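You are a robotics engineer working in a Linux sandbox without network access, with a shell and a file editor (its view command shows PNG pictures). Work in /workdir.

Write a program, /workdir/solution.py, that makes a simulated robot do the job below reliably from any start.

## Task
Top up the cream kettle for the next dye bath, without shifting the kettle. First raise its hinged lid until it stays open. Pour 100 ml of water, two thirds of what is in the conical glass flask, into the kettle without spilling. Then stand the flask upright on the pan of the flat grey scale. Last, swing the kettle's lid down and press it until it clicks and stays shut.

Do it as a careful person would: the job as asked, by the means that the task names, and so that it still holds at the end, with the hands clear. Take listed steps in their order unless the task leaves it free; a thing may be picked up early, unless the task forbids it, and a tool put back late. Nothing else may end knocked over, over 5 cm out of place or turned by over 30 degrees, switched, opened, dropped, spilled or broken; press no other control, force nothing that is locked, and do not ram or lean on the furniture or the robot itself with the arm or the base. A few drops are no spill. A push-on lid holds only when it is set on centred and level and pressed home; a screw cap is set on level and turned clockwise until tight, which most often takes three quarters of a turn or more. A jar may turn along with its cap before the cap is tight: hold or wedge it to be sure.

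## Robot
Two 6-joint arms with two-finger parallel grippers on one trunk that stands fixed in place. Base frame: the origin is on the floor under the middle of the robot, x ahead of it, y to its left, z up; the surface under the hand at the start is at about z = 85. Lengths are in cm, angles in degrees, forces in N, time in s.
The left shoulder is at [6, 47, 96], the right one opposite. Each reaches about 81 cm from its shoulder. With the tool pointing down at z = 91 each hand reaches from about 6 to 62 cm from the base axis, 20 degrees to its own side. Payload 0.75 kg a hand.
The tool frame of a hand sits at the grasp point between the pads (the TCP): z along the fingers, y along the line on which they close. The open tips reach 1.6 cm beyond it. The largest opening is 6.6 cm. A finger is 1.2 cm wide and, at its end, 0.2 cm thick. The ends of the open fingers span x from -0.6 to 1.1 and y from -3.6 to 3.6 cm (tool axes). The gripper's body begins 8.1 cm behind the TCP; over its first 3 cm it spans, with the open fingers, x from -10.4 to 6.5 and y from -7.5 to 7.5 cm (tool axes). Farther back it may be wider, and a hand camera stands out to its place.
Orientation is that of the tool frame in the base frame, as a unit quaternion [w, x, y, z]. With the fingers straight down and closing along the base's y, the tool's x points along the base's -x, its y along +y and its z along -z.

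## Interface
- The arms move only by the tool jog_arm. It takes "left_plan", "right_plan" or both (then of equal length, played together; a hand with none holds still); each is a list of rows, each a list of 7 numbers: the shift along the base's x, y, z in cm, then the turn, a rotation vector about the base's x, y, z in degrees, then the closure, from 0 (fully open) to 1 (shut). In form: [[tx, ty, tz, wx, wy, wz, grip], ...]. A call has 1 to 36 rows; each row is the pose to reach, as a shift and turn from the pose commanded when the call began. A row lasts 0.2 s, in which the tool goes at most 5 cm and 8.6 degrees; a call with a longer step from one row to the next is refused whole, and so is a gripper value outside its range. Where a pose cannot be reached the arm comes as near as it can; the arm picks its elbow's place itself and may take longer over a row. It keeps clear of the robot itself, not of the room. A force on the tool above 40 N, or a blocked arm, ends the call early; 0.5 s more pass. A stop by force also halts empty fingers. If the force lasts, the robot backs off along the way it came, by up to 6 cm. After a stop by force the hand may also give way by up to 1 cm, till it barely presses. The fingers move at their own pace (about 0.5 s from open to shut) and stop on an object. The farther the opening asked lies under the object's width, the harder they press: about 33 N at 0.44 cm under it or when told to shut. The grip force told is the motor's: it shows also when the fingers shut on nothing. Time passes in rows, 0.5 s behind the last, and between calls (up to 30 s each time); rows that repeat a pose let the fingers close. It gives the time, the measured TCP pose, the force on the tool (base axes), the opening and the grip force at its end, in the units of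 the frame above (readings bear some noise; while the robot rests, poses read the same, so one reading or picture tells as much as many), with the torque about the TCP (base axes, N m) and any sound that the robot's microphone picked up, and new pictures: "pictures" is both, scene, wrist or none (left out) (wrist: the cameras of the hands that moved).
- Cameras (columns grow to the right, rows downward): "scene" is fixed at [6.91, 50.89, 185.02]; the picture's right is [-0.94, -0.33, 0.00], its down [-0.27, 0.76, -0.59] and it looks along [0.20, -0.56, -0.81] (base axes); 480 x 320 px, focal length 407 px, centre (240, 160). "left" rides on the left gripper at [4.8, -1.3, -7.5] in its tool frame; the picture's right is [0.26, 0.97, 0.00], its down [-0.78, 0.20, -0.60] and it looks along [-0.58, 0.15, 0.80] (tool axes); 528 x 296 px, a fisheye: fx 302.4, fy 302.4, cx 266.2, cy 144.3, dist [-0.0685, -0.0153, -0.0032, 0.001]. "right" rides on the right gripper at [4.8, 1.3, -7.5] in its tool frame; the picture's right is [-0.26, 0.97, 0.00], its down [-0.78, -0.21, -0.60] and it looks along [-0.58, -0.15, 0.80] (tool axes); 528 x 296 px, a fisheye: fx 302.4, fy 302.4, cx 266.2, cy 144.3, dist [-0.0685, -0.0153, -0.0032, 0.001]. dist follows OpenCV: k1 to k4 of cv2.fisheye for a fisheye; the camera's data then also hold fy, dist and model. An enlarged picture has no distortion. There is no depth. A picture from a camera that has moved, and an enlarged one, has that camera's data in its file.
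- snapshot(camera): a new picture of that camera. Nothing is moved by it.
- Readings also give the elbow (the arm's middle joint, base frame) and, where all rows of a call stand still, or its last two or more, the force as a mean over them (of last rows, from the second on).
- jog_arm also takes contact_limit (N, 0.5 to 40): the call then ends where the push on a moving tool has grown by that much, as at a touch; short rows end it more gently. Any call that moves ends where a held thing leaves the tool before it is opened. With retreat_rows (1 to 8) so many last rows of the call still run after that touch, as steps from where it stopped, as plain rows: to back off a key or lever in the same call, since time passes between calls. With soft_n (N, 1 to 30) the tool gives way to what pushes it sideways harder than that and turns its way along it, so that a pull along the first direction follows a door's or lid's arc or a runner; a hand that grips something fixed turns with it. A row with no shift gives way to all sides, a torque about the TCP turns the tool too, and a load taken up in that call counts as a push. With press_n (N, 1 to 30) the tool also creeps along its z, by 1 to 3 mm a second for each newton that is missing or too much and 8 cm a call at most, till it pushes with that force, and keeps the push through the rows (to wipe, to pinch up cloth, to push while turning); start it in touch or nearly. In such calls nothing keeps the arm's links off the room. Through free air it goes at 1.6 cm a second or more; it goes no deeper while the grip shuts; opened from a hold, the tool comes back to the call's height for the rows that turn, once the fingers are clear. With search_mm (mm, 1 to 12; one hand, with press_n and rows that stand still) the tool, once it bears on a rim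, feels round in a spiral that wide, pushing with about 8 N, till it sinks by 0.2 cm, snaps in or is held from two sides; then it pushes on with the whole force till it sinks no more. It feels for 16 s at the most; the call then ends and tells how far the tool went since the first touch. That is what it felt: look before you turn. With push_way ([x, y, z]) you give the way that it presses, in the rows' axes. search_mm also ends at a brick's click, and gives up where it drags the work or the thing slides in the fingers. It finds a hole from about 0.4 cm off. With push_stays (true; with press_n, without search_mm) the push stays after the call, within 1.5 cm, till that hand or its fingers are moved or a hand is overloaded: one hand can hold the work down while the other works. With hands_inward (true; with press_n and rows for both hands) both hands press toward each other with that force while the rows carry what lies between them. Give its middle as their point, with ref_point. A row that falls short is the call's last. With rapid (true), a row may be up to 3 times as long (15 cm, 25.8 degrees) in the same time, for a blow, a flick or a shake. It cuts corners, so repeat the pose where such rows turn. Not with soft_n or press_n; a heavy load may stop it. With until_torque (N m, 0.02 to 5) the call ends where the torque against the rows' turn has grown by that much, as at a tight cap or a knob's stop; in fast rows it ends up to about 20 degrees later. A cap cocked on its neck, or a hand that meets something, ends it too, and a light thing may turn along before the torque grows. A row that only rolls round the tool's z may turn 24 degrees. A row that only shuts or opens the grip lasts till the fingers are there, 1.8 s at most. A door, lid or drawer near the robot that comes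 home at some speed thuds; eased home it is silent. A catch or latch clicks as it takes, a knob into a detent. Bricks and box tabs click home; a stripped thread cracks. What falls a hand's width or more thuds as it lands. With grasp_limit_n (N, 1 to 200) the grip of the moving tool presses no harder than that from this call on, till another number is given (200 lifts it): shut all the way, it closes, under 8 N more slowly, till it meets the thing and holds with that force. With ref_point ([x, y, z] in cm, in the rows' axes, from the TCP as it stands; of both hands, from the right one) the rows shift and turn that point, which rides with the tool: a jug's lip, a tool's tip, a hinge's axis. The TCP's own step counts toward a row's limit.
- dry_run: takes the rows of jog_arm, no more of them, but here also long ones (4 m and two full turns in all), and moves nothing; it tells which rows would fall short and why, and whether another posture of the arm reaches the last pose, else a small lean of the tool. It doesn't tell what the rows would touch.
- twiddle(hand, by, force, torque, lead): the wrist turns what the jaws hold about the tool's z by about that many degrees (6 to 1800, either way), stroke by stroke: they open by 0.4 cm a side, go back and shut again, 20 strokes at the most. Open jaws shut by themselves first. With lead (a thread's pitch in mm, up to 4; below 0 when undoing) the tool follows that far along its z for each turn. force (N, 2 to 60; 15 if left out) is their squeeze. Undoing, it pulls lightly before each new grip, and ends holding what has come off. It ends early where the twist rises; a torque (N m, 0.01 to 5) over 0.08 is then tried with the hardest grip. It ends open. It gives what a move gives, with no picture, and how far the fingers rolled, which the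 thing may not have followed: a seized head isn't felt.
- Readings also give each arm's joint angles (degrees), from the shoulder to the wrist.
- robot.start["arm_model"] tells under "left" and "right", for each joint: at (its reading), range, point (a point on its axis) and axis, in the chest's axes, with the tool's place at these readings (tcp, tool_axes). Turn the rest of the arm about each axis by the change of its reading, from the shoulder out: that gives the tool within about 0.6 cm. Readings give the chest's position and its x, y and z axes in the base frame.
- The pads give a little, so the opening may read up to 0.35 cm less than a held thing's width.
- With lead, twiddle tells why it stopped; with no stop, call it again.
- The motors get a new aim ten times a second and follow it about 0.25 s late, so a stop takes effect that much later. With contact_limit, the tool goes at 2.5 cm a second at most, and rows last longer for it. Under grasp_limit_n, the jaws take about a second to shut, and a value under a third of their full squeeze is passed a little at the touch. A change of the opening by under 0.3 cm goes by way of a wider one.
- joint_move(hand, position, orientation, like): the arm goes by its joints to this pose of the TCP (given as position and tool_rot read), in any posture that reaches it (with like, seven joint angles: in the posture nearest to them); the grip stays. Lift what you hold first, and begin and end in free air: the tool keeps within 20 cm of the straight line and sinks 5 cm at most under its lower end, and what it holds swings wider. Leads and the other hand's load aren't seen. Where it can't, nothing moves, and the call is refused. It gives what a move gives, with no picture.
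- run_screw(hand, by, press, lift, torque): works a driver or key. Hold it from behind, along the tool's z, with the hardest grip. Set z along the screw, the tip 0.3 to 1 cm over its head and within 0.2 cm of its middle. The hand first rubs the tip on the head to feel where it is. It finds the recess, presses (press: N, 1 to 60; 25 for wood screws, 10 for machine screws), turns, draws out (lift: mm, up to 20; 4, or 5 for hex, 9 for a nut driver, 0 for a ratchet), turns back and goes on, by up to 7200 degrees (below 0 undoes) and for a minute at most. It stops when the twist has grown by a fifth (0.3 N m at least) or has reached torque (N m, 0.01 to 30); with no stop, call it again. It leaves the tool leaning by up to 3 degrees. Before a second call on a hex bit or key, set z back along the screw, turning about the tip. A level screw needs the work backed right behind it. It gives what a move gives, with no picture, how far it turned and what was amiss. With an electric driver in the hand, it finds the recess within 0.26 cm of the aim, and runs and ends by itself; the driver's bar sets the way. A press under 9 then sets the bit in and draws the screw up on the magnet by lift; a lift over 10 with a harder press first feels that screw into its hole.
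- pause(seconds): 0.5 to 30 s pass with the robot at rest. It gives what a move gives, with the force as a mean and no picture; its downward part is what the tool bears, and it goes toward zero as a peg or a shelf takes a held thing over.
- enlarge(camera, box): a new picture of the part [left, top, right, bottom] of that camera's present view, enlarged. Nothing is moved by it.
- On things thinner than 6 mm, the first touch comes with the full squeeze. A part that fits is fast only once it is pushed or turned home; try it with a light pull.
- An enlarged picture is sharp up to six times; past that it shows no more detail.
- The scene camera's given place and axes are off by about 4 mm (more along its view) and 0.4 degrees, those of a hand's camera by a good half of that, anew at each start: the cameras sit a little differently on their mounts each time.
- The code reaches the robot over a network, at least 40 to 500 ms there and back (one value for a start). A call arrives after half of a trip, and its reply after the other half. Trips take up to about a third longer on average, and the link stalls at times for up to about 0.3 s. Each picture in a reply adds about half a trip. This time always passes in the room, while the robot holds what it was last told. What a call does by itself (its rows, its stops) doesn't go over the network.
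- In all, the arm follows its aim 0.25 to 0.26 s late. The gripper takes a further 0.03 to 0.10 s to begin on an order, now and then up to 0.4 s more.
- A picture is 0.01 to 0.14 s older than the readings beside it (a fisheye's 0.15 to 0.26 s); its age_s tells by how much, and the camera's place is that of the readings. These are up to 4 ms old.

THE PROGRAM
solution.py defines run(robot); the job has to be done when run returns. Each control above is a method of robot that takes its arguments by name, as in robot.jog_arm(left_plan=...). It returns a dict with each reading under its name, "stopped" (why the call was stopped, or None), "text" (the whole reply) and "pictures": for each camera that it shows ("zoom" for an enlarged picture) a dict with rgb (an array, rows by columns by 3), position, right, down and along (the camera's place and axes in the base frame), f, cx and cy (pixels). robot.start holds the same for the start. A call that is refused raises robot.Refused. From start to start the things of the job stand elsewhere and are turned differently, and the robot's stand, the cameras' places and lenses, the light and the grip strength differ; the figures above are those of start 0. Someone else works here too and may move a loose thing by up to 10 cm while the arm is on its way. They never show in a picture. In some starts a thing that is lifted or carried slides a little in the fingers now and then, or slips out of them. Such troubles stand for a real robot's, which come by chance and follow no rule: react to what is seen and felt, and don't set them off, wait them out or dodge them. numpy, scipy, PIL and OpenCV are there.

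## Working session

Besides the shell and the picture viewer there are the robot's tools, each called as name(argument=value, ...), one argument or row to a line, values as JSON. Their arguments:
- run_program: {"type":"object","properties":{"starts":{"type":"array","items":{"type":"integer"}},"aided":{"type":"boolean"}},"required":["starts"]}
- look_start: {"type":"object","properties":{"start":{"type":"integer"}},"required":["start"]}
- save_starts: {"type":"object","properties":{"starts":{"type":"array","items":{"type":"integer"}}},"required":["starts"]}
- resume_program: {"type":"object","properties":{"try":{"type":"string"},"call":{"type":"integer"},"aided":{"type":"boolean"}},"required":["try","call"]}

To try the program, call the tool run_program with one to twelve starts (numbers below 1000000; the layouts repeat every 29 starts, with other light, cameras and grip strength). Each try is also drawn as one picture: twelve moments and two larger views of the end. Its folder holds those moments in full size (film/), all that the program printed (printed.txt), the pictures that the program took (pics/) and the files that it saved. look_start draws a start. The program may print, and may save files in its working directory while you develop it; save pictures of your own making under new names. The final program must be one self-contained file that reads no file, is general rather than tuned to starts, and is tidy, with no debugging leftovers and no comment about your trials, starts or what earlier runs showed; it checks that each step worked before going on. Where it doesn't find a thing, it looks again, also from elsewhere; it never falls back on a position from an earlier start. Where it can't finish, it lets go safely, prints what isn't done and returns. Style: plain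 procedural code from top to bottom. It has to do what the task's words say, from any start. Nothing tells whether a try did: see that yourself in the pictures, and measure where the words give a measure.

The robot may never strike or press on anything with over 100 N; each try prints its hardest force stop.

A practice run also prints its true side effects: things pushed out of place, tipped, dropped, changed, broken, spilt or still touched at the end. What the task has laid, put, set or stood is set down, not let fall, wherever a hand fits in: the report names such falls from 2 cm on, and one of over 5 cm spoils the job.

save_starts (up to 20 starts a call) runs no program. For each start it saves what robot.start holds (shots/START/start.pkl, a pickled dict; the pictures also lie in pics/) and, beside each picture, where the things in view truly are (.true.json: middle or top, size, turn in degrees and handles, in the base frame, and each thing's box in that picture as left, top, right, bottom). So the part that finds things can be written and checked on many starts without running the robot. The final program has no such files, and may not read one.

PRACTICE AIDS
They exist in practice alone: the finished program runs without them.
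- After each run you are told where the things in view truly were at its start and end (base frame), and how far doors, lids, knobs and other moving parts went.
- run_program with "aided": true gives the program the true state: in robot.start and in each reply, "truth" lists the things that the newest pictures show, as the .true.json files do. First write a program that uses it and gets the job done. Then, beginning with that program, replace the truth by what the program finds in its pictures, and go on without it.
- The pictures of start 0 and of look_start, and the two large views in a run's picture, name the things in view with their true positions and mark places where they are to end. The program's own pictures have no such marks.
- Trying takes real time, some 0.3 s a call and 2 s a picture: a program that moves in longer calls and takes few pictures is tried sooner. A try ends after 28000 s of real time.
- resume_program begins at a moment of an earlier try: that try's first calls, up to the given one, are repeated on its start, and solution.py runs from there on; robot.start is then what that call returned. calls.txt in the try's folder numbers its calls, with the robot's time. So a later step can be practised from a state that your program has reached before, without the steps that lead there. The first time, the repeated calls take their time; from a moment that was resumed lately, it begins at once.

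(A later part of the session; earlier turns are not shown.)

```bash
cd /workdir && wc -l src/*.py && cat src/p1.py src/p2.py
```

```text
  281 src/p1.py
  211 src/p2.py
  334 src/p3.py
  150 src/p4.py
  126 src/p5.py
  168 src/p6.py
   53 src/p7.py
 1323 total
"""Top up the kettle from the flask, stand the flask on the scale and shut the lid.

The things are found by fitting their outlines to the pictures. The same fits correct the arms'
joint readings, so all poses below are true poses (4 x 4, cm) and all angles are in degrees.
"""
import itertools

import cv2
import numpy as np
from numpy.linalg import inv, norm
from scipy.spatial.transform import Rotation

UP = np.array([0., 0., 1.])
TABLE = 85.

# The arms. Joints: waist, upper arm (0 is upright), elbow, forearm roll, wrist pitch, wrist roll.
SHOULDER = {'left': np.array([6., 47., 96.]), 'right': np.array([6., -47., 96.])}
SIDE = {'left': -1, 'right': 1}
UPPER_ARM, FOREARM, HAND = 30.59, 30., 19.97
TOOL_AXES = np.array([[0., 0., 1.], [0., 1., 0.], [-1., 0., 0.]])
LOWEST = np.array([-175., -92.7, 5., -175., -105., -175.])
HIGHEST = np.array([175., 81.3, 166.8, 175., 126., 175.])
PARKED = np.array([0., -15., 75., 0., 85., 0.])
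OPENING = 6.6

# The things, each in its own frame on the table. Profiles are (radius, height).
KETTLE_WALL = np.array([(7.94, 1.34), (7.91, 2.72), (7.14, 10.), (5.98, 19.57)])  # handle at +x
LID = np.array([(5.9, 19.6), (5.9, 20.03), (3.56, 20.5), (1.78, 20.65)])
LID_FRONT = -4.28
HINGE = np.array([6.2, 0., 19.9])
KNOB = np.array([-1.28, 0., 22.1])
KNOB_CAP = np.array([(1., -.42), (1.19, -.15), (1.19, .15), (1., .42)])
LID_OPEN = 82.
FLASK_CONE = np.array([(4.19, .4), (1.7, 10.75)])
FLASK_LIP = np.array([(1.77, 14.2), (1.87, 14.35), (1.77, 14.5)])
FLASK_INSIDE = np.array([(4.16, .27), (1.45, 10.1), (1.45, 14.5)])
SCALE_SIZE = np.array([10.95, 8.45, 1.8])  # half length, half width, height; display at -x
PAN = np.array([1.8, 0., 1.8])
MIDDLE = {'kettle': 14., 'flask': 6., 'scale': 1.8}
RADIUS = {'kettle': 16., 'flask': 10., 'scale': 14.}
GLASS = np.array([(r * np.cos(a), r * np.sin(a), z) for a in np.arange(12) * np.pi / 6
                  for z in np.linspace(0, 14.5, 9) for r in [np.interp(z, *FLASK_CONE.T[::-1])]])
GOOD = {'kettle': .3, 'lid': .27, 'flask': .3, 'scale': .35}  # the least quality of a fit that counts
CLUTTER = 1.2  # the height of small things that may lie on the bench

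# The job.
FULL_ML, POUR_ML = 150., 100.
KNOB_OPENING = 4.6
NECK = 12.2  # the height at which the flask is held
LIFT = 7.

now = {}    # the newest readings, and what the program knows of the job
world = {}  # places (x, y, yaw) of the things, and the errors of the arms and cameras
views = []  # the fits that `world` rests on


# ---------------------------------------------------------------------------------- geometry

def rot(vector):
    return cv2.Rodrigues(np.radians(np.asarray(vector, float)))[0]


def rotvec(matrix):
    return np.degrees(cv2.Rodrigues(np.ascontiguousarray(matrix[:3, :3]))[0].ravel())


def unit(v):
    return v / norm(v, axis=-1, keepdims=True)


def heading(azimuth, elevation=0.):
    a, e = np.radians([azimuth, elevation])
    return np.array([np.cos(a) * np.cos(e), np.sin(a) * np.cos(e), np.sin(e)])


def bearing(v):
    return np.degrees(np.arctan2(v[1], v[0]))


def pose(place=(0, 0, 0), turn=(0, 0, 0)):
    matrix = np.eye(4)
    matrix[:3, :3] = rot(turn) if np.ndim(turn) == 1 else turn
    matrix[:3, 3] = place
    return matrix


def about(point, turn):
    return pose(point, turn) @ pose(-np.asarray(point))


def apply(matrix, points):
    return points @ matrix[:3, :3].T + matrix[:3, 3]


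def axes(z, y):
    return np.column_stack([np.cross(y, z), y, z])


def standing(place):
    return pose([place[0], place[1], TABLE], [0, 0, place[2]])


def drawn_back(tool, by=6.):
    return tool @ pose([0, 0, -by])


def lid_turn(angle):
    return about(HINGE, [0, angle, 0])


def forward(hand, q):
    """The tool's pose, the elbow and the wrist at these joint angles."""
    upper = rot([0, 0, q[0]]) @ rot([0, q[1] - 90, 0])
    fore = upper @ rot([0, q[2], 0])
    tool = fore @ rot([q[3], 0, 0]) @ rot([0, q[4], 0]) @ rot([q[5], 0, 0])
    elbow = SHOULDER[hand] + UPPER_ARM * upper[:, 0]
    wrist = elbow + FOREARM * fore[:, 0]
    return pose(wrist + HAND * tool[:, 0], tool @ TOOL_AXES), elbow, wrist


def inverse(hand, tool):
    """The postures (wrist bent one way or the other) that put the tool at this pose."""
    w = tool[:3, 3] - HAND * tool[:3, 2] - SHOULDER[hand]
    d = norm(w)
    if not 10 < d < UPPER_ARM + FOREARM - .3:
        return []
    bend = np.degrees(np.arccos((d * d - UPPER_ARM ** 2 - FOREARM ** 2) / (2 * UPPER_ARM * FOREARM)))
    lean = 90 - np.degrees(np.arcsin(w[2] / d)
                           + np.arccos((UPPER_ARM ** 2 + d * d - FOREARM ** 2) / (2 * UPPER_ARM * d)))
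    m = (rot([0, 0, bearing(w)]) @ rot([0, lean - 90 + bend, 0])).T @ tool[:3, :3] @ TOOL_AXES.T
    pitch = np.degrees(np.arccos(np.clip(m[0, 0], -1, 1)))
    return [np.array([bearing(w), lean, bend, bearing([-s * m[2, 0], s * m[1, 0]]), s * pitch,
                      bearing([s * m[0, 2], s * m[0, 1]])]) for s in (1, -1)]


def read_joints(hand):
    j, s = now[hand + '_joint angles'], SIDE[hand]
    return np.array([s * j[0], j[1] + 11.3, j[3] - 11.2, s * j[4], j[5], s * j[6]])


def joints(hand):
    return read_joints(hand) + world[hand][6:]


def tool_pose(hand):
    return forward(hand, joints(hand))[0]


# ------------------------------------------------------------------------------------ shapes

def rings(profile, n=72):
    a = np.linspace(0, 2 * np.pi, n, endpoint=False)
    return np.vstack([np.column_stack([r * np.cos(a), r * np.sin(a), np.full(n, z)]) for r, z in profile])


def curve(points, gap, closed=False, flat=None):
    """Evenly spaced edge points along a line: rows of place and direction."""
    flat = points if flat is None else flat
    if closed:
        points, flat = np.vstack([points, points[:1]]), np.vstack([flat, flat[:1]])
    run = np.r_[0, np.cumsum(norm(np.diff(flat, axis=0), axis=1))]
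    at = np.arange(gap / 2, run[-1], gap)
    here, ahead = (np.column_stack([np.interp(at + d, run, c) for c in points.T]) for d in (0, .02))
    return np.hstack([here, ahead - here])


def outline(points, eye, gap):
    """The edge points round a convex body as seen from the eye."""
    sight = points.mean(0) - eye
    seen = (points - eye) @ axes(unit(sight), unit(np.cross(sight, [.3, .9, .1])))
    flat = seen[:, :2] / seen[:, 2:] * norm(sight)
    hull = cv2.convexHull(flat.astype(np.float32), returnPoints=False)[:, 0]
    return curve(points[hull], gap, True, flat[hull])


def corner(u, v):
    """The signed distance from the region where both u and v are below zero."""
    return np.hypot(np.maximum(u, 0), np.maximum(v, 0)) + np.minimum(np.maximum(u, v), 0)


def kettle_gap(points, angle):
    """How far points of the kettle's frame lie outside its body, handle, lid and knob."""
    x, y, z = points.T
    body = corner(np.hypot(x, y) - np.interp(z, *KETTLE_WALL.T[::-1]), z - KETTLE_WALL[-1, 1])
    handle = corner(np.hypot(corner(x - 10.4, abs(z - 11) - 4.8) - 2.2, y) - 1.13, 5 - x)
    on_lid = apply(lid_turn(-angle), points)
    x, y, z = on_lid.T
    r = np.hypot(x, y)
    lid = corner(np.maximum(r - LID[0, 0], LID_FRONT - x),
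                 np.maximum(LID[0, 1] - z, z - np.interp(r, *LID[:0:-1].T)))
    x, y, z = (on_lid - KNOB).T
    return np.min([body, handle, lid, corner(np.hypot(x, y) - 1.19, abs(z) - .42)], axis=0)


def unhidden(edge, eye, angle):
    rays = edge[:, None, :3] + unit(eye - edge[:, :3])[:, None] * np.arange(.6, 24, .4)[:, None]
    return edge[kettle_gap(rays.reshape(-1, 3), angle).reshape(len(edge), -1).min(1) > -.18]


def facing(edge, eye):
    return ((eye - edge[:, :3]) * edge[:, :3])[:, :2].sum(1) > 0


def lid_edges(eye, angle):
    lid = rings(LID)
    lid[:, 0] = np.maximum(lid[:, 0], LID_FRONT)
    rim = outline(apply(lid_turn(angle), lid), eye, .4)
    if angle < 10:
        rim = rim[~facing(rim, eye) | (rim[:, 0] < LID_FRONT + .3)]
    knob = outline(apply(lid_turn(angle), rings(KNOB_CAP, 36) + KNOB), eye, .2)
    return unhidden(np.vstack([rim, knob]), eye, angle)


def body_edges(eye, angle):
    wall = outline(rings(KETTLE_WALL), eye, .6)
    wall = wall[(wall[:, 2] < 19.2) & ((wall[:, 0] > -4.2) | (wall[:, 2] < 12))]
    rim = curve(rings(KETTLE_WALL[-1:]), .4, True)
    rim = rim[facing(rim, eye) & (abs(rim[:, 0] - .6) < 4.8)]
    a = np.radians(np.linspace(-55, 55, 45))
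    r = 5.98 + 2.11 * np.exp(-(a / .31) ** 2)
    spout = curve(np.column_stack([-r * np.cos(a), r * np.sin(a), np.full(45, 19.55)]), .4)
    grip = curve(np.array([[6.2, 0, 17.7], [10.4, 0, 18], [12.07, 0, 16.4], [12.57, 0, 14.57],
                           [12.57, 0, 5.9], [11.1, 0, 4], [8, 0, 4]]), .7)
    across = np.hstack([1.13 * unit(np.cross(grip[:, 3:], grip[:, :3] - eye)), 0 * grip[:, 3:]])
    parts = [wall, rim, spout, grip + across, grip - across]
    if eye[0] > -3 and angle < 10:
        barrel = rings([(.35, -1.9), (.35, 1.9)], 16)[:, [0, 2, 1]] + HINGE + [.1, 0, .06]
        parts.append(outline(barrel, eye, .4))
    return unhidden(np.vstack(parts), eye, angle)


def water_profile(ml):
    """Bottom and surface of so much water in the upright flask."""
    z = np.linspace(FLASK_INSIDE[0, 1], 8, 200)
    r = np.interp(z, *FLASK_INSIDE.T[::-1])
    held = np.r_[0, np.cumsum(np.pi * (r[1:] * r[:-1]) * np.diff(z))]
    return np.array([FLASK_INSIDE[0], [np.interp(ml, held, r), np.interp(ml, held, z)]])


def glass_edges(eye, above):
    cone = outline(rings(FLASK_CONE), eye, .3)
    neck = outline(rings([FLASK_CONE[1], (1.7, 14.)]), eye, .3)
    return np.vstack([cone[(cone[:, 2] > above) & (cone[:, 2] < 10.4)],
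                      neck[(neck[:, 2] > 11) & (neck[:, 2] < 13.5)], outline(rings(FLASK_LIP), eye, .25)])


def flask_edges(eye, ml):
    water = water_profile(ml)
    sides = outline(rings(water), eye, .3)
    return np.vstack([curve(rings(water[1:]), .3, True), sides[sides[:, 2] < water[1, 1] - .3],
                      glass_edges(eye, water[1, 1] + .5)])


def bare_edges(eye):
    return glass_edges(eye, 0)


def surface_edges(eye, ml):
    surface = curve(rings(water_profile(ml)[1:]), .15, True)
    return surface[facing(surface, eye)]


def scale_plate():
    corners = rings([(2., SCALE_SIZE[2]), (2., SCALE_SIZE[2] - .6)], 40)
    return corners + np.sign(corners + 1e-6) * np.r_[SCALE_SIZE[:2] - 2., 0]


def scale_edges(eye):
    z = SCALE_SIZE[2]
    display = np.array([[-9.85, -3, z], [-7.45, -3, z], [-7.45, 3, z], [-9.85, 3, z]])
    return np.vstack([outline(scale_plate(), eye, .6), curve(display, .4, True),
                      curve(rings([(.9, z + .15)]) + [-8.6, -5.5, 0], .4, True)])


def edges(thing, eye):
    """The edges that a thing shows to an eye, in its own frame and in its present state."""
    if thing == 'kettle':
        return np.vstack([body_edges(eye, now['lid']), lid_edges(eye, now['lid'])])
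    return flask_edges(eye, now['ml']) if thing == 'flask' else scale_edges(eye)


# ---------------------------------------------------------------------------------- pictures

def prepare(camera, picture):
    """Adds brightness and colour layers to a picture, and notes where its camera was told to be."""
    rgb = picture['rgb'].astype(np.float32)
    r, g, b = np.log(rgb + 12).transpose(2, 0, 1)
    layers = np.dstack([np.log(rgb.mean(2) + 12), 1.2 * (r - b), 1.2 * (g - (r + b) / 2)])
    told = pose(picture['position'], np.column_stack([picture[k] for k in ('right', 'down', 'along')]))
    pic = dict(picture, camera=camera, layers=cv2.GaussianBlur(layers, (0, 0), .7), mount=told,
               usable=np.pad(np.ones(np.subtract(r.shape, 6), np.uint8), 3))
    if camera != 'scene':
        pic['joints'] = read_joints(camera)
        pic['mount'] = inv(forward(camera, pic['joints'])[0]) @ told
        finger = np.array([[.9, 0, 1.9], [-.9, 0, 1.9], [.9, .6, 1.9], [-1.9, 0, -6], [1.9, 0, -4],
                           [1.9, 3.2, -3], [1.9, 3.2, -5.5], [-1.9, 3.2, -6]])
        finger[:, 1] += now[camera + '_gripper_width'] / 2 - .15
        for s in (1, -1):
            uv = project(pic, apply(inv(pic['mount']), finger * [1, s, 1]))
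            cv2.fillConvexPoly(pic['usable'], cv2.convexHull(np.clip(uv, -9e3, 9e3).astype(np.int32)), 0)
    return pic


def camera_pose(pic, errors):
    e = errors[pic['camera']]
    mount = pose(pic['mount'][:3, 3] + e[:3], rot(e[3:6]) @ pic['mount'][:3, :3])
    return mount if pic['camera'] == 'scene' else forward(pic['camera'], pic['joints'] + e[6:])[0] @ mount


def project(pic, points):
    """Pixels of points that are given in the camera's frame."""
    xy, z = points[..., :2], points[..., 2:]
    if pic.get('model') == 'fisheye':
        r = norm(xy, axis=-1, keepdims=True) + 1e-9
        t = np.minimum(np.arctan2(r, z), 1.45)
        size = t * np.polyval([*pic['dist'][::-1], 1], t * t) / r
    else:
        size = 1 / np.maximum(z, .5)
    return [pic['cx'], pic['cy']] + pic['f'] * xy * size


def sample(image, uv, border=cv2.BORDER_REPLICATE):
    return cv2.remap(image, (uv - .5).astype(np.float32), None, cv2.INTER_LINEAR, borderMode=border)


def in_picture(pic, seen, edge):
    """The edge points that the picture shows, their pixels and their normals."""
    uv = project(pic, apply(seen, edge[:, :3]))
    along = unit(project(pic, apply(seen, edge[:, :3] + edge[:, 3:])) - uv + 1e-12)
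    shown = sample(pic['usable'], uv[None], cv2.BORDER_CONSTANT)[0] > 0
    return edge[shown, :3], uv[shown], along[shown, ::-1] * [1, -1]


def match(pic, uv, normal, reach):
    """How far along its normal each point's best edge lies, and how clear that edge is."""
    steps = np.arange(-reach - 1, reach + 1.01, .5)
    line = uv[:, None] + normal[:, None] * steps[:, None]
    colour = np.mean([sample(pic['layers'], line + normal[:, None, ::-1] * [k, -k]) for k in range(-2, 3)], 0)
    strength = norm(colour[:, 4:] - colour[:, :-4], axis=2)
    before, here, after = strength[:, :-2], strength[:, 1:-1], strength[:, 2:]
    clear = np.where((here > before) & (here >= after), here / (here + .12), 0)
    best = np.arange(len(uv)), (clear * np.exp(-(steps[3:-3] / reach) ** 2)).argmax(1)
    fine = .5 * (before - after)[best] / ((before - 2 * here + after)[best] - 1e-9)
    return steps[3:-3][best[1]] + .5 * np.clip(fine, -1, 1), clear[best]


def edge_maps(pic):
    """For twelve directions, how clear an edge of that direction lies near each pixel."""
    if 'maps' not in pic:
        dx, dy = cv2.Sobel(pic['layers'], -1, 1, 0) / 4, cv2.Sobel(pic['layers'], -1, 0, 1) / 4
        slopes = [norm(dx * c + dy * s, axis=2) for c, s, _ in map(heading, range(0, 180, 15))]
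        pure = [np.maximum(slopes[k] - slopes[k - 6], 0) * pic['usable'] for k in range(12)]
        pic['maps'] = np.array([cv2.GaussianBlur(m / (m + .12), (0, 0), 1.3) for m in pure], np.float32)
    return pic['maps']


def agreement(pic, seen, edge):
    """How well the picture's edges agree with these."""
    _, uv, normal = in_picture(pic, seen, edge)
    way = np.round(bearing(normal.T) / 15).astype(int) % 12
    return edge_maps(pic)[way, uv[:, 1].astype(int), uv[:, 0].astype(int)].sum() / (len(uv) + 20)


def slide(pic, guesses, shape, span):
    """Slides each guessed pose over the picture by up to span pixels; gives the best."""
    maps = np.pad(edge_maps(pic), ((0, 0), (span, span), (span, span)))
    best = -1, guesses[0]
    for seen in guesses:
        edge = shape(inv(seen)[:3, 3])
        _, uv, normal = in_picture(pic, seen, edge)
        score = np.zeros((2 * span + 1,) * 2)
        for (u, v), k in zip(uv.astype(int), np.round(bearing(normal.T) / 15).astype(int) % 12):
            score += maps[k, v:v + 2 * span + 1, u:u + 2 * span + 1]
        score /= np.sqrt(len(edge))
        if score.max() > best[0]:
            dv, du = np.subtract(np.unravel_index(score.argmax(), score.shape), span)
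            best = score.max(), pose(turn=np.degrees([-dv, du, 0]) / pic['f']) @ seen
    return best[1]


def nudge(step, middle):
    return pose(step[:3]) @ about(middle * UP, step[3:])


def difference(a, b, middle):
    """The step that nudges pose a to pose b."""
    d = inv(a) @ b
    return np.r_[apply(d, middle * UP) - middle * UP, rotvec(d)]


def fit(pic, seen, shape, middle, slack, reaches=(8, 5, 3, 2.5)):
    """Fits a shape's pose in the camera's frame to the picture's edges, within about this slack."""
    start, prior = seen, np.diag(1 / np.square(slack))
    for reach in reaches:
        edge = shape(inv(seen)[:3, 3])
        points, uv, normal = in_picture(pic, seen, edge)
        if len(points) < 30:
            return dict(seen=seen, quality=0.)
        offset, clear = match(pic, uv, normal, reach)
        slope = np.column_stack([((project(pic, apply(seen, points + d)) - uv) * normal).sum(1) * 100
                                 for d in np.eye(3) / 100])
        slope = np.hstack([slope, np.radians(np.cross(points - middle * UP, slope))])
        pull, step = prior @ difference(seen, start, middle), np.zeros(6)
        for _ in range(6):
            weight = clear ** 2 / (1 + ((slope @ step - offset) / max(.7, reach / 4)) ** 2)
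            sure = (slope.T * weight) @ slope
            step = np.linalg.solve(sure + prior, slope.T @ (weight * offset) + pull)
        seen = seen @ nudge(step, middle)
    miss = offset - slope @ step
    return dict(seen=seen, sure=sure, rest=np.linalg.solve(sure + prior / 50, slope.T @ (weight * miss)),
                quality=np.mean(clear * np.exp(-(miss / 1.5) ** 2)) * min(1, 2.5 * len(points) / len(edge)))


def misfit(view, guess):
    seen = inv(camera_pose(view, guess)) @ standing(guess[view['place']])
    return view['weight'] @ (difference(view['seen'], seen, view['middle']) - view['rest'])


def remember(pic, thing, found):
    """Adds a fit to the views, and works out the places and errors that suit all views best."""
    shape_error = np.diag(np.square([.04, .04, .04, .15, .15, .3]))
    values, vectors = np.linalg.eigh(inv(inv(found['sure'] / 2 + 1e-6 * np.eye(6)) + shape_error))
    views.append(dict(found, place=thing, middle=MIDDLE[thing], camera=pic['camera'], mount=pic['mount'],
                      joints=pic.get('joints'), weight=(vectors * np.sqrt(abs(values))).T))
    spread = {'scene': [.5] * 3 + [.3] * 3, 'left': [.18] * 3 + [.2] * 3 + [2.5] * 6}
    spread['right'] = spread['left']
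    ends = np.cumsum([len(v) for v in world.values()])
    columns = {name: np.arange(end - len(world[name]), end) for name, end in zip(world, ends)}
    prior = np.concatenate([1 / np.square(spread.get(name, [30.] * 3)) for name in world])
    for trust in (30, 10, 4, 4):
        total = np.diag(prior)
        pull = -prior * np.concatenate([v * (name in spread) for name, v in world.items()])
        for view in views:
            miss, slope = misfit(view, world), np.zeros((6, len(prior)))
            for name in (view['camera'], view['place']):
                for column, d in zip(columns[name], np.eye(len(world[name])) / 50):
                    slope[:, column] = 50 * (misfit(view, {**world, name: world[name] + d}) - miss)
            weight = 1 / (1 + (norm(miss) / trust) ** 2)
            total += weight * slope.T @ slope
            pull -= weight * slope.T @ miss
        step = np.linalg.solve(total, pull)
        for name in world:
            world[name] = world[name] + step[columns[name]]


def forget(thing):
    """A thing has left its place. Its old views still tell of the arms' errors."""
    if thing in world:
        former = f'{thing} before view {len(views)}'
        world[former] = world.pop(thing)
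        for view in views:
            if view['place'] == thing:
                view['place'] = former


def blob(thing, eye):
    """The border of the patch by which a thing stands out from the bench."""
    if thing == 'kettle':
        wall = outline(rings(KETTLE_WALL), eye, 1.5)
        rim = outline(rings(KETTLE_WALL[-1:]), eye, 1.) * [1, 1, 1, -1, -1, -1]
        return np.vstack([wall[wall[:, 2] < 19], rim[unit(rim[:, :2]) @ unit(eye[:2]) > .3]])
    if thing == 'flask':
        return outline(rings(water_profile(now['ml'])), eye, .6)
    return outline(scale_plate(), eye, 1.5)


def candidates(pic, thing):
    """The likeliest places on the bench: the kettle is lighter than it, water and scale are greyer."""
    camera = camera_pose(pic, world)
    layer = cv2.GaussianBlur(pic['layers'] @ np.float32([1, 0, 0] if thing == 'kettle' else [.4, -1, 0]),
                             (0, 0), .8)
    gap, band = (.5, .5) if thing == 'flask' else (1., 1.)
    grid = np.array([[x, y, 0] for x in np.arange(-4, 4, gap) for y in np.arange(-4, 4, gap)])
    found = []
    for x, y, yaw in itertools.product(range(20, 70, 8), range(-60, 61, 8),
                                       range(-90, 90, 10) if thing == 'scale' else [0]):
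        seen = inv(camera) @ standing([x, y, yaw])
        points, _, normal = in_picture(pic, seen, border := blob(thing, inv(seen)[:3, 3]))
        if len(points) < .6 * len(border):
            continue
        uv = project(pic, apply(seen, points + (grid @ rot([0, 0, yaw]))[:, None]))
        out = normal * band * pic['f'] / norm(seen[:3, 3])
        contrast = np.tanh((sample(layer, uv - out) - sample(layer, uv + out)) / .25)
        score = contrast.mean(1) - .5 * contrast.std(1)
        found.append((score.max(), *(grid[score.argmax()] + [x, y, yaw])))
    places = []
    for _, *place in sorted(found, reverse=True):
        if len(places) < 4 and all(norm(np.subtract(place, other)[:2]) > 4 for other in places):
            places.append(np.array(place))
    return places
```

```bash
cd /workdir && cat src/p3.py src/p4.py
```

```text
# -------------------------------------------------------------------------------------- room

def arm_balls(hand, q, opening):
    """Balls (x, y, z, radius) that cover the arm. The first four are the ends of the fingers."""
    tool, elbow, wrist = forward(hand, q)
    finger = [(.2, .2, .9, .8), (0, .5, -1.2, .7), (0, .8, -2.8, 1.1), (0, 1.3, -4.6, 1.6), (0, 1.6, -6.8, 1.9)]
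    balls = np.array([(x, s * (opening / 2 + y), z, r) for x, y, z, r in finger for s in (1, -1)] + [
        (0, 5.3, -9.8, 2.5), (0, -5.3, -9.8, 2.5), (0, 2.6, -9.8, 2.8), (0, -2.6, -9.8, 2.8),
        (5.3, 1.3 * SIDE[hand], -8.2, 1.5), (3.5, 0, -9.8, 1.8), (-4.5, 0, -10.5, 2.2), (-7.8, 0, -10.4, 3.1),
        (0, 0, -13.5, 3.5), (0, 0, -17, 3.5), (0, 0, -20, 4)])
    balls[:, :3] = apply(tool, balls[:, :3])
    return np.vstack([balls, np.c_[np.linspace(wrist, elbow, 8)[1:], np.full(7, 4.)]])


def self_gap(hand, q):
    """How far the hand keeps from its own arm's base and upper arm, as the robot reckons it."""
    read = q - world[hand][6:]
    balls, upper = arm_balls(hand, read, OPENING)[:20], unit(forward(hand, read)[1] - SHOULDER[hand])
    off = balls[:, :3] - SHOULDER[hand]
    return (np.minimum(corner(norm(off[:, :2], axis=1), off[:, 2]),
                       norm(off - np.maximum(off @ upper, 0)[:, None] * upper, axis=1)) - balls[:, 3]).min() - 6


def clearance(hand, q, opening=OPENING, lid=None, at=None, hold=None):
    """The least gap between the arm, with the flask that it holds, and all that is round it.

    at names a thing that the hand is taking hold of; hold is the tool's pose in the held flask's frame.
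    """
    balls = arm_balls(hand, q, opening)
    x, y, z, r = balls.T
    gaps = [z - r - TABLE - CLUTTER * (1 if at == 'flask' or hold is not None else 2),
            np.maximum(68 - x, z - 120) - r, np.hypot(x + 3, y) - r - 6]
    if q[2] > 110:
        gaps.append(self_gap(hand, q))
    if 'flask' in world and hold is None and at != 'flask':
        gaps.append(corner(np.hypot(x - world['flask'][0], y - world['flask'][1]) - 4.2, z - TABLE - 16.5) - r)
    if 'kettle' in world:
        if hold is not None:
            glass = apply(forward(hand, q)[0] @ inv(hold), GLASS)
            balls = np.vstack([balls, np.c_[glass, np.zeros(len(glass))]])
        balls = balls[4:] if at == 'kettle' else balls
        near = apply(inv(standing(world['kettle'])), balls[:, :3])
        gaps.append(np.minimum(kettle_gap(near, now['lid'] if lid is None else lid),
                               norm(near - [-6.3, 0, 17.7], axis=1) - 2.4) - balls[:, 3])
    return min(gap.min() for gap in gaps)


def comfortable(q):
    """Away from the joints' stops and from the postures in which the tool is hard to steer."""
    return min((q - LOWEST).min(), (HIGHEST - q).min()) > 6 and q[2] > 18 and 13 < abs(q[4]) < 112


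def between(a, b, step=2., turn=5.):
    """Poses on the straight way from a to b, b included."""
    twist = rotvec(b[:3, :3] @ a[:3, :3].T)
    n = int(max(norm(b[:3, 3] - a[:3, 3]) / step, norm(twist) / turn)) + 1
    return [pose(a[:3, 3] + (b - a)[:3, 3] * s, rot(twist * s) @ a[:3, :3]) for s in np.arange(1, n + 1) / n]


def trace(hand, q, poses, strict=True):
    """The joint angles that go on from q through these poses, or None."""
    path = []
    for tool in poses:
        postures = [p for p in inverse(hand, tool) if p[4] * q[4] > 0]
        if not postures or abs(postures[0] - q).max() > 60 or strict and not comfortable(postures[0]):
            return None
        q = postures[0]
        path.append(q)
    return path


def route(hand, start, goal, gap):
    """Corners of a way through joint space that keeps this gap, or None."""
    ends = [(q, clearance(hand, q) - .3) for q in (start, goal)]

    def free(a, b):
        return all(clearance(hand, q) > min(gap, *(c + abs(q - end).max() / 30 for end, c in ends))
                   for q in np.linspace(a, b, int(abs(b - a).max() / 4) + 2))

    if free(start, goal):
        return [goal]
    dice = np.random.default_rng(0)
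    for wide in np.linspace(.3, 2.5, 500):
        shift = dice.normal([0, -12, -8, 0, 0, 0], [18, 15, 18, 25, 25, 25]) * wide
        for shares in ([.5], [.1, .9]):
            corners = [start + (goal - start) * s + shift for s in shares] + [goal]
            if all(comfortable(q) and clearance(hand, q) > gap for q in corners[:-1]) and all(
                    free(a, b) for a, b in zip([start] + corners, corners)):
                return corners
    return None


# ------------------------------------------------------------------------------------ moving

def call(name, **arguments):
    reply = getattr(now['robot'], name)(**arguments)
    now.update({key: value for key, value in reply.items() if value is not None})
    now['clicked'] |= 'click' in reply['text']
    return reply


def need(condition, complaint):
    if not condition:
        raise RuntimeError(complaint)


def lag(hand, q, way):
    """How far the joints trail their command, by friction and weight, when they go this way."""
    tool, elbow, wrist = forward(hand, q)
    upper, fore, grasp = np.array([elbow - SHOULDER[hand], wrist - elbow, tool[:3, 2]]) @ heading(q[0])
    on_elbow = .111 * fore + .63 * grasp
    on_shoulder = on_elbow + .203 * upper
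    return (way * np.array([.24, .55 + .11 * abs(on_shoulder), .58, .33, .38, .28])
            - [0, .22 * on_shoulder, .12 * on_elbow, 0, 0, 0])


def hop(hand, aim):
    """A joint move to the posture with these readings. Tells whether the arm got there."""
    tool, s = forward(hand, aim)[0], SIDE[hand]
    like = np.array([s * aim[0], aim[1] - 11.3, 0, aim[2] + 11.2, s * aim[3], aim[4], s * aim[5]])
    turn = np.roll(Rotation.from_matrix(tool[:3, :3]).as_quat(), 1)
    try:
        reply = call('joint_move', hand=hand, position=tool[:3, 3].tolist(), orientation=turn.tolist(),
                     like=like.tolist())
    except now['robot'].Refused:
        return False
    now[hand + ' aim'] = read_joints(hand) if reply['stopped'] else aim
    return not reply['stopped']


def travel(hand, goal, gap=4.):
    """Takes the empty hand to a posture by short joint moves. Tells whether it got there."""
    corners = route(hand, joints(hand), goal, gap)
    if corners is None:
        return False
    now[hand + ' lead'] = np.zeros((3, 6))
    for a, b in zip([joints(hand)] + corners, corners):
        for q in np.linspace(a, b, int((abs(b - a) / [30, 25, 30, 60, 45, 90]).max()) + 2)[1:]:
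            aim = q - world[hand][6:] + lag(hand, q, np.sign(b - a))
            aim[4] = np.copysign(max(abs(aim[4]), 10), aim[4])
            if not (hop(hand, aim) or drive(hand, np.linspace(joints(hand), q, 12)[1:])):
                return False
    return True


def park(hand):
    need(travel(hand, PARKED) or travel(hand, PARKED, 2.), f'the {hand} arm found no way back')


def drive(hand, path, free=True):
    """Moves through true joint angles, a row each, leading every joint by its lag.

    After a move through free air, what the joints missed goes into their next lead.
    Tells whether the move ran to its end.
    """
    q, way, lead = joints(hand), np.zeros(6, int), now[hand + ' lead']
    aims = [now[hand + ' aim']]
    for target in path:
        moves = abs(target - q) > .06
        way, q = np.where(moves, np.sign(target - q), way).astype(int), np.where(moves, target, q)
        aim = np.where(way, q - world[hand][6:] + lag(hand, q, way) + lead[way, range(6)], aims[-1])
        rows = len(between(forward(hand, aims[-1])[0], forward(hand, aim)[0], 4.5, 8))
        aims += list(np.linspace(aims[-1], aim, rows + 1)[1:])
    for first in range(0, len(aims) - 1, 36):
        start, *tools = [forward(hand, aim)[0] for aim in aims[first:first + 37]]
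        plan = [[*(tool - start)[:3, 3], *rotvec(tool @ inv(start)), now[hand + ' grip']] for tool in tools]
        reply = call('jog_arm', **{hand + '_plan': np.array(plan).tolist()})
        now[hand + ' aim'] = aims[first + len(plan)]
        if reply['stopped'] or 'out of reach' in reply['text']:
            now[hand + ' aim'] = read_joints(hand) + (0 if reply['stopped'] else lag(hand, q, 0))
            return False
    if free:
        missed = lead[way, range(6)] + q - joints(hand)
        lead[way, range(6)] = np.clip(missed, -1, 1)
        now[hand + ' aim'] = now[hand + ' aim'] - (missed - lead[way, range(6)])
    return True


def move(hand, tool, step=2., free=True):
    """Moves the tool in a straight line to this pose. Tells whether the move ran to its end."""
    path = trace(hand, joints(hand), between(tool_pose(hand), tool, step), strict=False)
    need(path, f'the {hand} arm cannot reach on')
    return drive(hand, path, free)


def settle(hand, tool, within=.12):
    """Corrects a small miss of the tool's pose."""
    for _ in range(3):
        miss = difference(tool, tool_pose(hand), 0)
        if norm(miss[:3]) < within and norm(miss[3:]) < 5 * within or not move(hand, tool):
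            break


def grip(hand, opening, **options):
    now[hand + ' grip'] = 1 - opening / OPENING
    return call('jog_arm', **{hand + '_plan': [[0] * 6 + [now[hand + ' grip']]] * 3}, **options)


# ----------------------------------------------------------------------------------- looking

def photograph(camera, point=None, radius=None):
    """A new picture, enlarged round a point if one is given. The arms are blanked in the scene's."""
    if point is None:
        pic = prepare(camera, call('snapshot', camera=camera)['pictures'][camera])
        now[camera + ' picture'] = pic
    else:
        whole = now[camera + ' picture']
        at = apply(inv(camera_pose(whole, world)), point)
        size = np.array(whole['usable'].shape[::-1])
        half = size / 2 * np.clip(2 * radius * whole['f'] / norm(at) / size[1], 1 / 6, .98)
        centre = np.clip(project(whole, at), half, size - half)
        box = np.r_[centre - half, centre + half].astype(int).tolist()
        pic = prepare(camera, call('enlarge', camera=camera, box=box)['pictures']['zoom'])
    if camera == 'scene':
        for hand in SIDE:
            balls = arm_balls(hand, joints(hand), now[hand + '_gripper_width'])
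            at = apply(inv(camera_pose(pic, world)), balls[:, :3])
            for uv, r in zip(project(pic, at), (balls[:, 3] + .5) * pic['f'] / np.maximum(at[:, 2], 10)):
                cv2.circle(pic['usable'], np.clip(uv, -9e3, 9e3).astype(int).tolist(), int(r), 0, -1)
    return pic


def calibrated(camera):
    return camera == 'scene' or sum(view['camera'] == camera for view in views) >= 3


def examine(pic, thing, place, turns=(0,), span=14):
    """Fits a thing near a place, trying these turns of it. The fit also tells the place found."""
    def shape(eye):
        return edges(thing, eye)

    camera = camera_pose(pic, world)
    rolls, slack = [0], [1.5, 1.5, .4, .5, .5, 6]
    if not calibrated(pic['camera']):
        rolls, span, slack = range(-8, 9, 2), 45, [2, 2, 2, 4, 4, 6]
    guesses = [pose(turn=[0, 0, roll]) @ inv(camera) @ standing(place + [0, 0, turn])
               for roll in rolls for turn in turns]
    seen = slide(pic, guesses, shape, span)
    found = fit(pic, seen, shape, MIDDLE[thing], slack)
    there = camera @ found['seen']
    middle = apply(there, MIDDLE[thing] * UP)
    sight = middle - camera[:3, 3]
    middle += sight * np.clip((TABLE + MIDDLE[thing] - middle[2]) / min(sight[2], -1), -.1, .1)
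    return dict(found, at=np.r_[middle[:2], bearing(there[:, 0])])


def search(camera, thing):
    """Looks for a thing all over a camera's view of the bench, and notes it if it is found."""
    whole = photograph(camera)
    turns = {'kettle': range(0, 360, 8), 'scale': (-6, 0, 6, 174, 180, 186), 'flask': (0,)}[thing]
    for place in candidates(whole, thing):
        pic = photograph(camera, apply(standing(place), MIDDLE[thing] * UP), RADIUS[thing]) \
            if camera == 'scene' else whole
        found = examine(pic, thing, place, turns, 40)
        if found['quality'] > GOOD[thing]:
            forget(thing)
            world[thing] = found['at']
            remember(pic, thing, found)
            return True
    return False


def camera_postures(hand, target, wishes, gap):
    """Postures that turn the hand's camera to a target from (azimuth, elevation, distance, roll)."""
    postures = []
    for azimuth, elevation, distance, roll in wishes:
        along = -heading(bearing(SHOULDER[hand] - target) + azimuth, elevation)
        camera = pose(target - distance * along,
                      axes(along, np.cross(along, unit(np.cross(along, UP)))) @ rot([0, 0, roll]))
        postures += [q for q in inverse(hand, camera @ inv(now[hand + ' picture']['mount']))
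                     if comfortable(q) and max(abs(q[3]), abs(q[5])) < 125 and clearance(hand, q) > gap]
    return postures


def find(thing):
    """Looks for a thing with the scene camera, and then from the hands."""
    if search('scene', thing):
        return
    forget(thing)
    for hand in (['right', 'left'] if thing == 'flask' else ['left', 'right']):
        travel(hand, PARKED - [25 * SIDE[hand], 0, 0, 0, 0, 0])
        if search('scene', thing):
            return
        for swing in (0, 25, 50):
            if travel(hand, PARKED + [swing * SIDE[hand], 0, -10, 0, 0, 0]) and search(hand, thing):
                return
        travel(hand, PARKED)
    need(False, f'the {thing} was not found')


def has_moved(thing, hand=None):
    """Checks on a thing with the hand's camera, else the scene's, and finds it anew if it has moved."""
    for camera in [hand, 'scene'] if hand else ['scene']:
        middle = apply(standing(world[thing]), MIDDLE[thing] * UP)
        pic = photograph(camera) if camera == hand else photograph(camera, middle, RADIUS[thing])
        found = examine(pic, thing, world[thing])
        if found['quality'] > GOOD[thing]:
            change = found['at'] - world[thing]
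            moved = norm(change[:2]) > .8 or thing != 'flask' and abs((change[2] + 180) % 360 - 180) > 4
            if moved:
                forget(thing)
                world[thing] = found['at']
            if moved or camera == hand:
                remember(pic, thing, found)
            return moved
    before = world[thing]
    return search('scene', thing) and norm((world[thing] - before)[:2]) > .8


def calibrate(hand, thing, count):
    """Views a thing from postures that differ widely, which tells the errors of the arm's readings."""
    wishes = list(itertools.product(range(-75, 76, 25), (25, 40, 55), (26, 34), (-70, -35, 0, 35, 70)))
    tried = [view['joints'] for view in views if view['camera'] == hand]
    goal = len(tried) + count
    for _ in range(2 * count + 2):
        if sum(view['camera'] == hand for view in views) >= goal:
            return
        gap, here = 4. if calibrated(hand) else 7., joints(hand)
        postures = camera_postures(hand, apply(standing(world[thing]), MIDDLE[thing] * UP), wishes, gap)
        need(postures, f'the {hand} hand cannot look at the {thing}')
        weights = np.array([2, 2, 1.5, 1, 1, .7])
        q = max(postures, key=lambda q: min([110] + [norm((q - other) * weights) for other in tried])
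                - .5 * abs(q - here).max())
        tried.append(q)
        if travel(hand, q, gap):
            call('pause', seconds=.5)
            has_moved(thing)
            pic = photograph(hand)
            found = examine(pic, thing, world[thing], span=30)
            if found['quality'] > GOOD[thing]:
                remember(pic, thing, found)
    need(calibrated(hand), f'the {hand} camera does not show the {thing}')


# ----------------------------------------------------------------------------------- the lid

def on_knob(hold, angle, off=0):
    return pose(np.zeros(3) + off) @ standing(world['kettle']) @ lid_turn(angle) @ hold


def lid_plan(hand, first, last):
    """The easiest way to pinch the knob and swing the lid: its cost, the hold and the first posture."""
    best = np.inf, None, None
    angles = np.linspace(first, last, 9)
    for azimuth, slope, flip in itertools.product(range(0, 360, 10), (18, 13, 28, 45), (1, -1)):
        turn = axes(-heading(azimuth, slope), flip * heading(azimuth + 90))
        hold = pose(KNOB - .1 * UP - turn @ [.25, 0, .7], turn)
        swing = [on_knob(hold, angle) for angle in angles]
        for q in inverse(hand, drawn_back(swing[0])):
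            path = trace(hand, q, [drawn_back(swing[0]), *swing, drawn_back(swing[-1])])
            if not path:
                continue
            cost = (abs(np.diff(path[1:-1], axis=0)).sum(0) @ [1, 1, 1, 1, 1, .5] + .1 * abs(q - PARKED).sum()
                    + 8 * max(18 - slope, 0) + 2 * max(45 - min(p[2] for p in path), 0))
            if cost < best[0] and all(clearance(hand, p, 4.6, angle, at='kettle') > .9
                                      for p, angle in zip(path, [first, *angles, last])):
                best = cost, hold, q
    return best


def lid_in_scene():
    """About how far the scene camera sees the lid stand open, or None."""
    pic = photograph('scene', apply(standing(world['kettle']), 21 * UP), 17)
    seen = inv(camera_pose(pic, world)) @ standing(world['kettle'])
    body = fit(pic, seen, lambda eye: body_edges(eye, now['lid']), MIDDLE['kettle'], [.3] * 3 + [.4] * 3, (5, 3))
    angles = np.arange(-1., 90)
    scores = [agreement(pic, body['seen'], lid_edges(inv(body['seen'])[:3, 3], angle)) for angle in angles]
    return angles[np.argmax(scores)] if max(scores) > 1.8 * np.median(scores) else None


def see_knob(hand, angles, off=0):
    """Fits the lid, from each of these angles, to the hand's picture.

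    Gives the lid's angle and how far the knob lies from its reckoned place at that angle, or None.
    """
    pic = photograph(hand)
    camera, kettle = camera_pose(pic, world), standing(world['kettle'])
    fits = {angle: fit(pic, inv(camera) @ pose(np.zeros(3) + off) @ kettle, lambda eye: lid_edges(eye, angle),
                       KNOB[2], [.15] * 3 + [.2] * 3, (12, 8, 5, 3)) for angle in angles}
    angle = max(fits, key=lambda angle: fits[angle]['quality'])
    if fits[angle]['quality'] < GOOD['lid']:
        return None
    knob = apply(camera @ fits[angle]['seen'] @ lid_turn(angle), KNOB)
    if angle > 0:
        arm = apply(inv(kettle), knob) - HINGE
        angle = np.clip(bearing([-arm[0], arm[2]]) - bearing(abs(KNOB - HINGE)[::2]), 0, LID_OPEN)
    return angle, knob - apply(kettle @ lid_turn(angle), KNOB)


def note_lid(hand):
    """Looks whether the lid is shut or how far it stands open. Tells whether that could be seen."""
    seen = see_knob(hand, (0, 72, 75, 78, 81, 84))
    angle = seen[0] if seen else lid_in_scene()
    if angle is not None:
        now['lid'] = 0. if angle < 35 else min(angle, LID_OPEN)
    return angle is not None


def pinch_knob(hand, hold):
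    """Centres the open fingers on the knob by sight and shuts them. Gives the knob's offset, or None."""
    off = np.zeros(3)
    for back in (2.5, 0, 0, 0, 0, 0):
        tool = drawn_back(on_knob(hold, now['lid'], off), back)
        if not move(hand, tool):
            return None
        settle(hand, tool, .3 if back else .12)
        seen = see_knob(hand, [now['lid'] + d for d in ((0, -3, 3) if now['lid'] else (0,))], off)
        if not seen:
            return None
        now['lid'], off = seen
        if (abs(difference(on_knob(hold, *seen), tool_pose(hand), 0)[:3]) < [.17, .1, .3]).all():
            break
    grip(hand, 0, grasp_limit_n=10)
    return off if 1.8 < now[hand + '_gripper_width'] < 2.6 else None


def swing(hand, hold, first, last, off):
    angles = np.linspace(first, last, int(abs(last - first) / 3) + 2)[1:]
    path = trace(hand, joints(hand), [on_knob(hold, angle, off) for angle in angles], strict=False)
    need(path, f'the {hand} arm cannot follow the lid')
    drive(hand, path, free=False)


def let_go_of_knob(hand):
    """Opens the fingers and draws back. Tells whether the lid could be seen from there."""
    grip(hand, KNOB_OPENING)
    move(hand, drawn_back(tool_pose(hand)))
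    call('pause', seconds=1.)
    return note_lid(hand)


def take_knob():
    """Pinches the knob for a swing to the lid's other end. Gives the hand, the hold and the offset."""
    for _ in range(5):
        first, last = (now['lid'], 0) if now['lid'] else (0, LID_OPEN)
        hand = min(SIDE, key=lambda hand: lid_plan(hand, first, last)[0] + 60 * (hand == 'right'))
        if hand != now.get('lid hand', hand):
            park(now['lid hand'])
        now['lid hand'] = hand
        if not any(view['camera'] == hand and view['place'].startswith('kettle') for view in views):
            calibrate(hand, 'kettle', 4)
        _, hold, q = lid_plan(hand, first, last)
        need(hold is not None, 'neither hand can reach the knob of the lid')
        grip(hand, KNOB_OPENING)
        if travel(hand, q, 3.):
            call('pause', seconds=.5)
            note_lid(hand)
            if not has_moved('kettle', hand) and abs(now['lid'] - first) < 12:
                off = pinch_knob(hand, hold)
                if off is not None:
                    return hand, hold, off
                let_go_of_knob(hand)
        has_moved('kettle')
    need(False, 'the knob of the lid could not be pinched')


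def open_lid():
    """Swings the lid up to just short of its stop, which would drag the kettle."""
    for further in (0, 1.5, 3):
        hand, hold, off = take_knob()
        swing(hand, hold, now['lid'], 77, off)
        call('pause', seconds=.5)
        seen = see_knob(hand, (71, 74, 77, 80))
        swing(hand, hold, 77, 77 + further + np.clip(80 - (seen[0] if seen else 77), 0, 8), off)
        now['lid'] = LID_OPEN
        if let_go_of_knob(hand) and now['lid'] > 72:
            now['clicked'] = False
            return park(hand)
    need(False, 'the lid does not stay open')


def shut_lid():
    """Swings the lid down and presses on, a little at a time, till its catch clicks."""
    for _ in range(3):
        hand, hold, off = take_knob()
        swing(hand, hold, now['lid'], min(now['lid'], 5), off)
        for depth in np.arange(0, 2.1, .4):
            move(hand, pose(-depth * UP) @ on_knob(hold, 0, off), step=.25, free=False)
            if now['clicked']:
                break
        now['lid'] = 0.
        if let_go_of_knob(hand) and now['lid'] == 0 and now['clicked']:
            return park(hand)
    need(False, 'the lid did not click shut')
```

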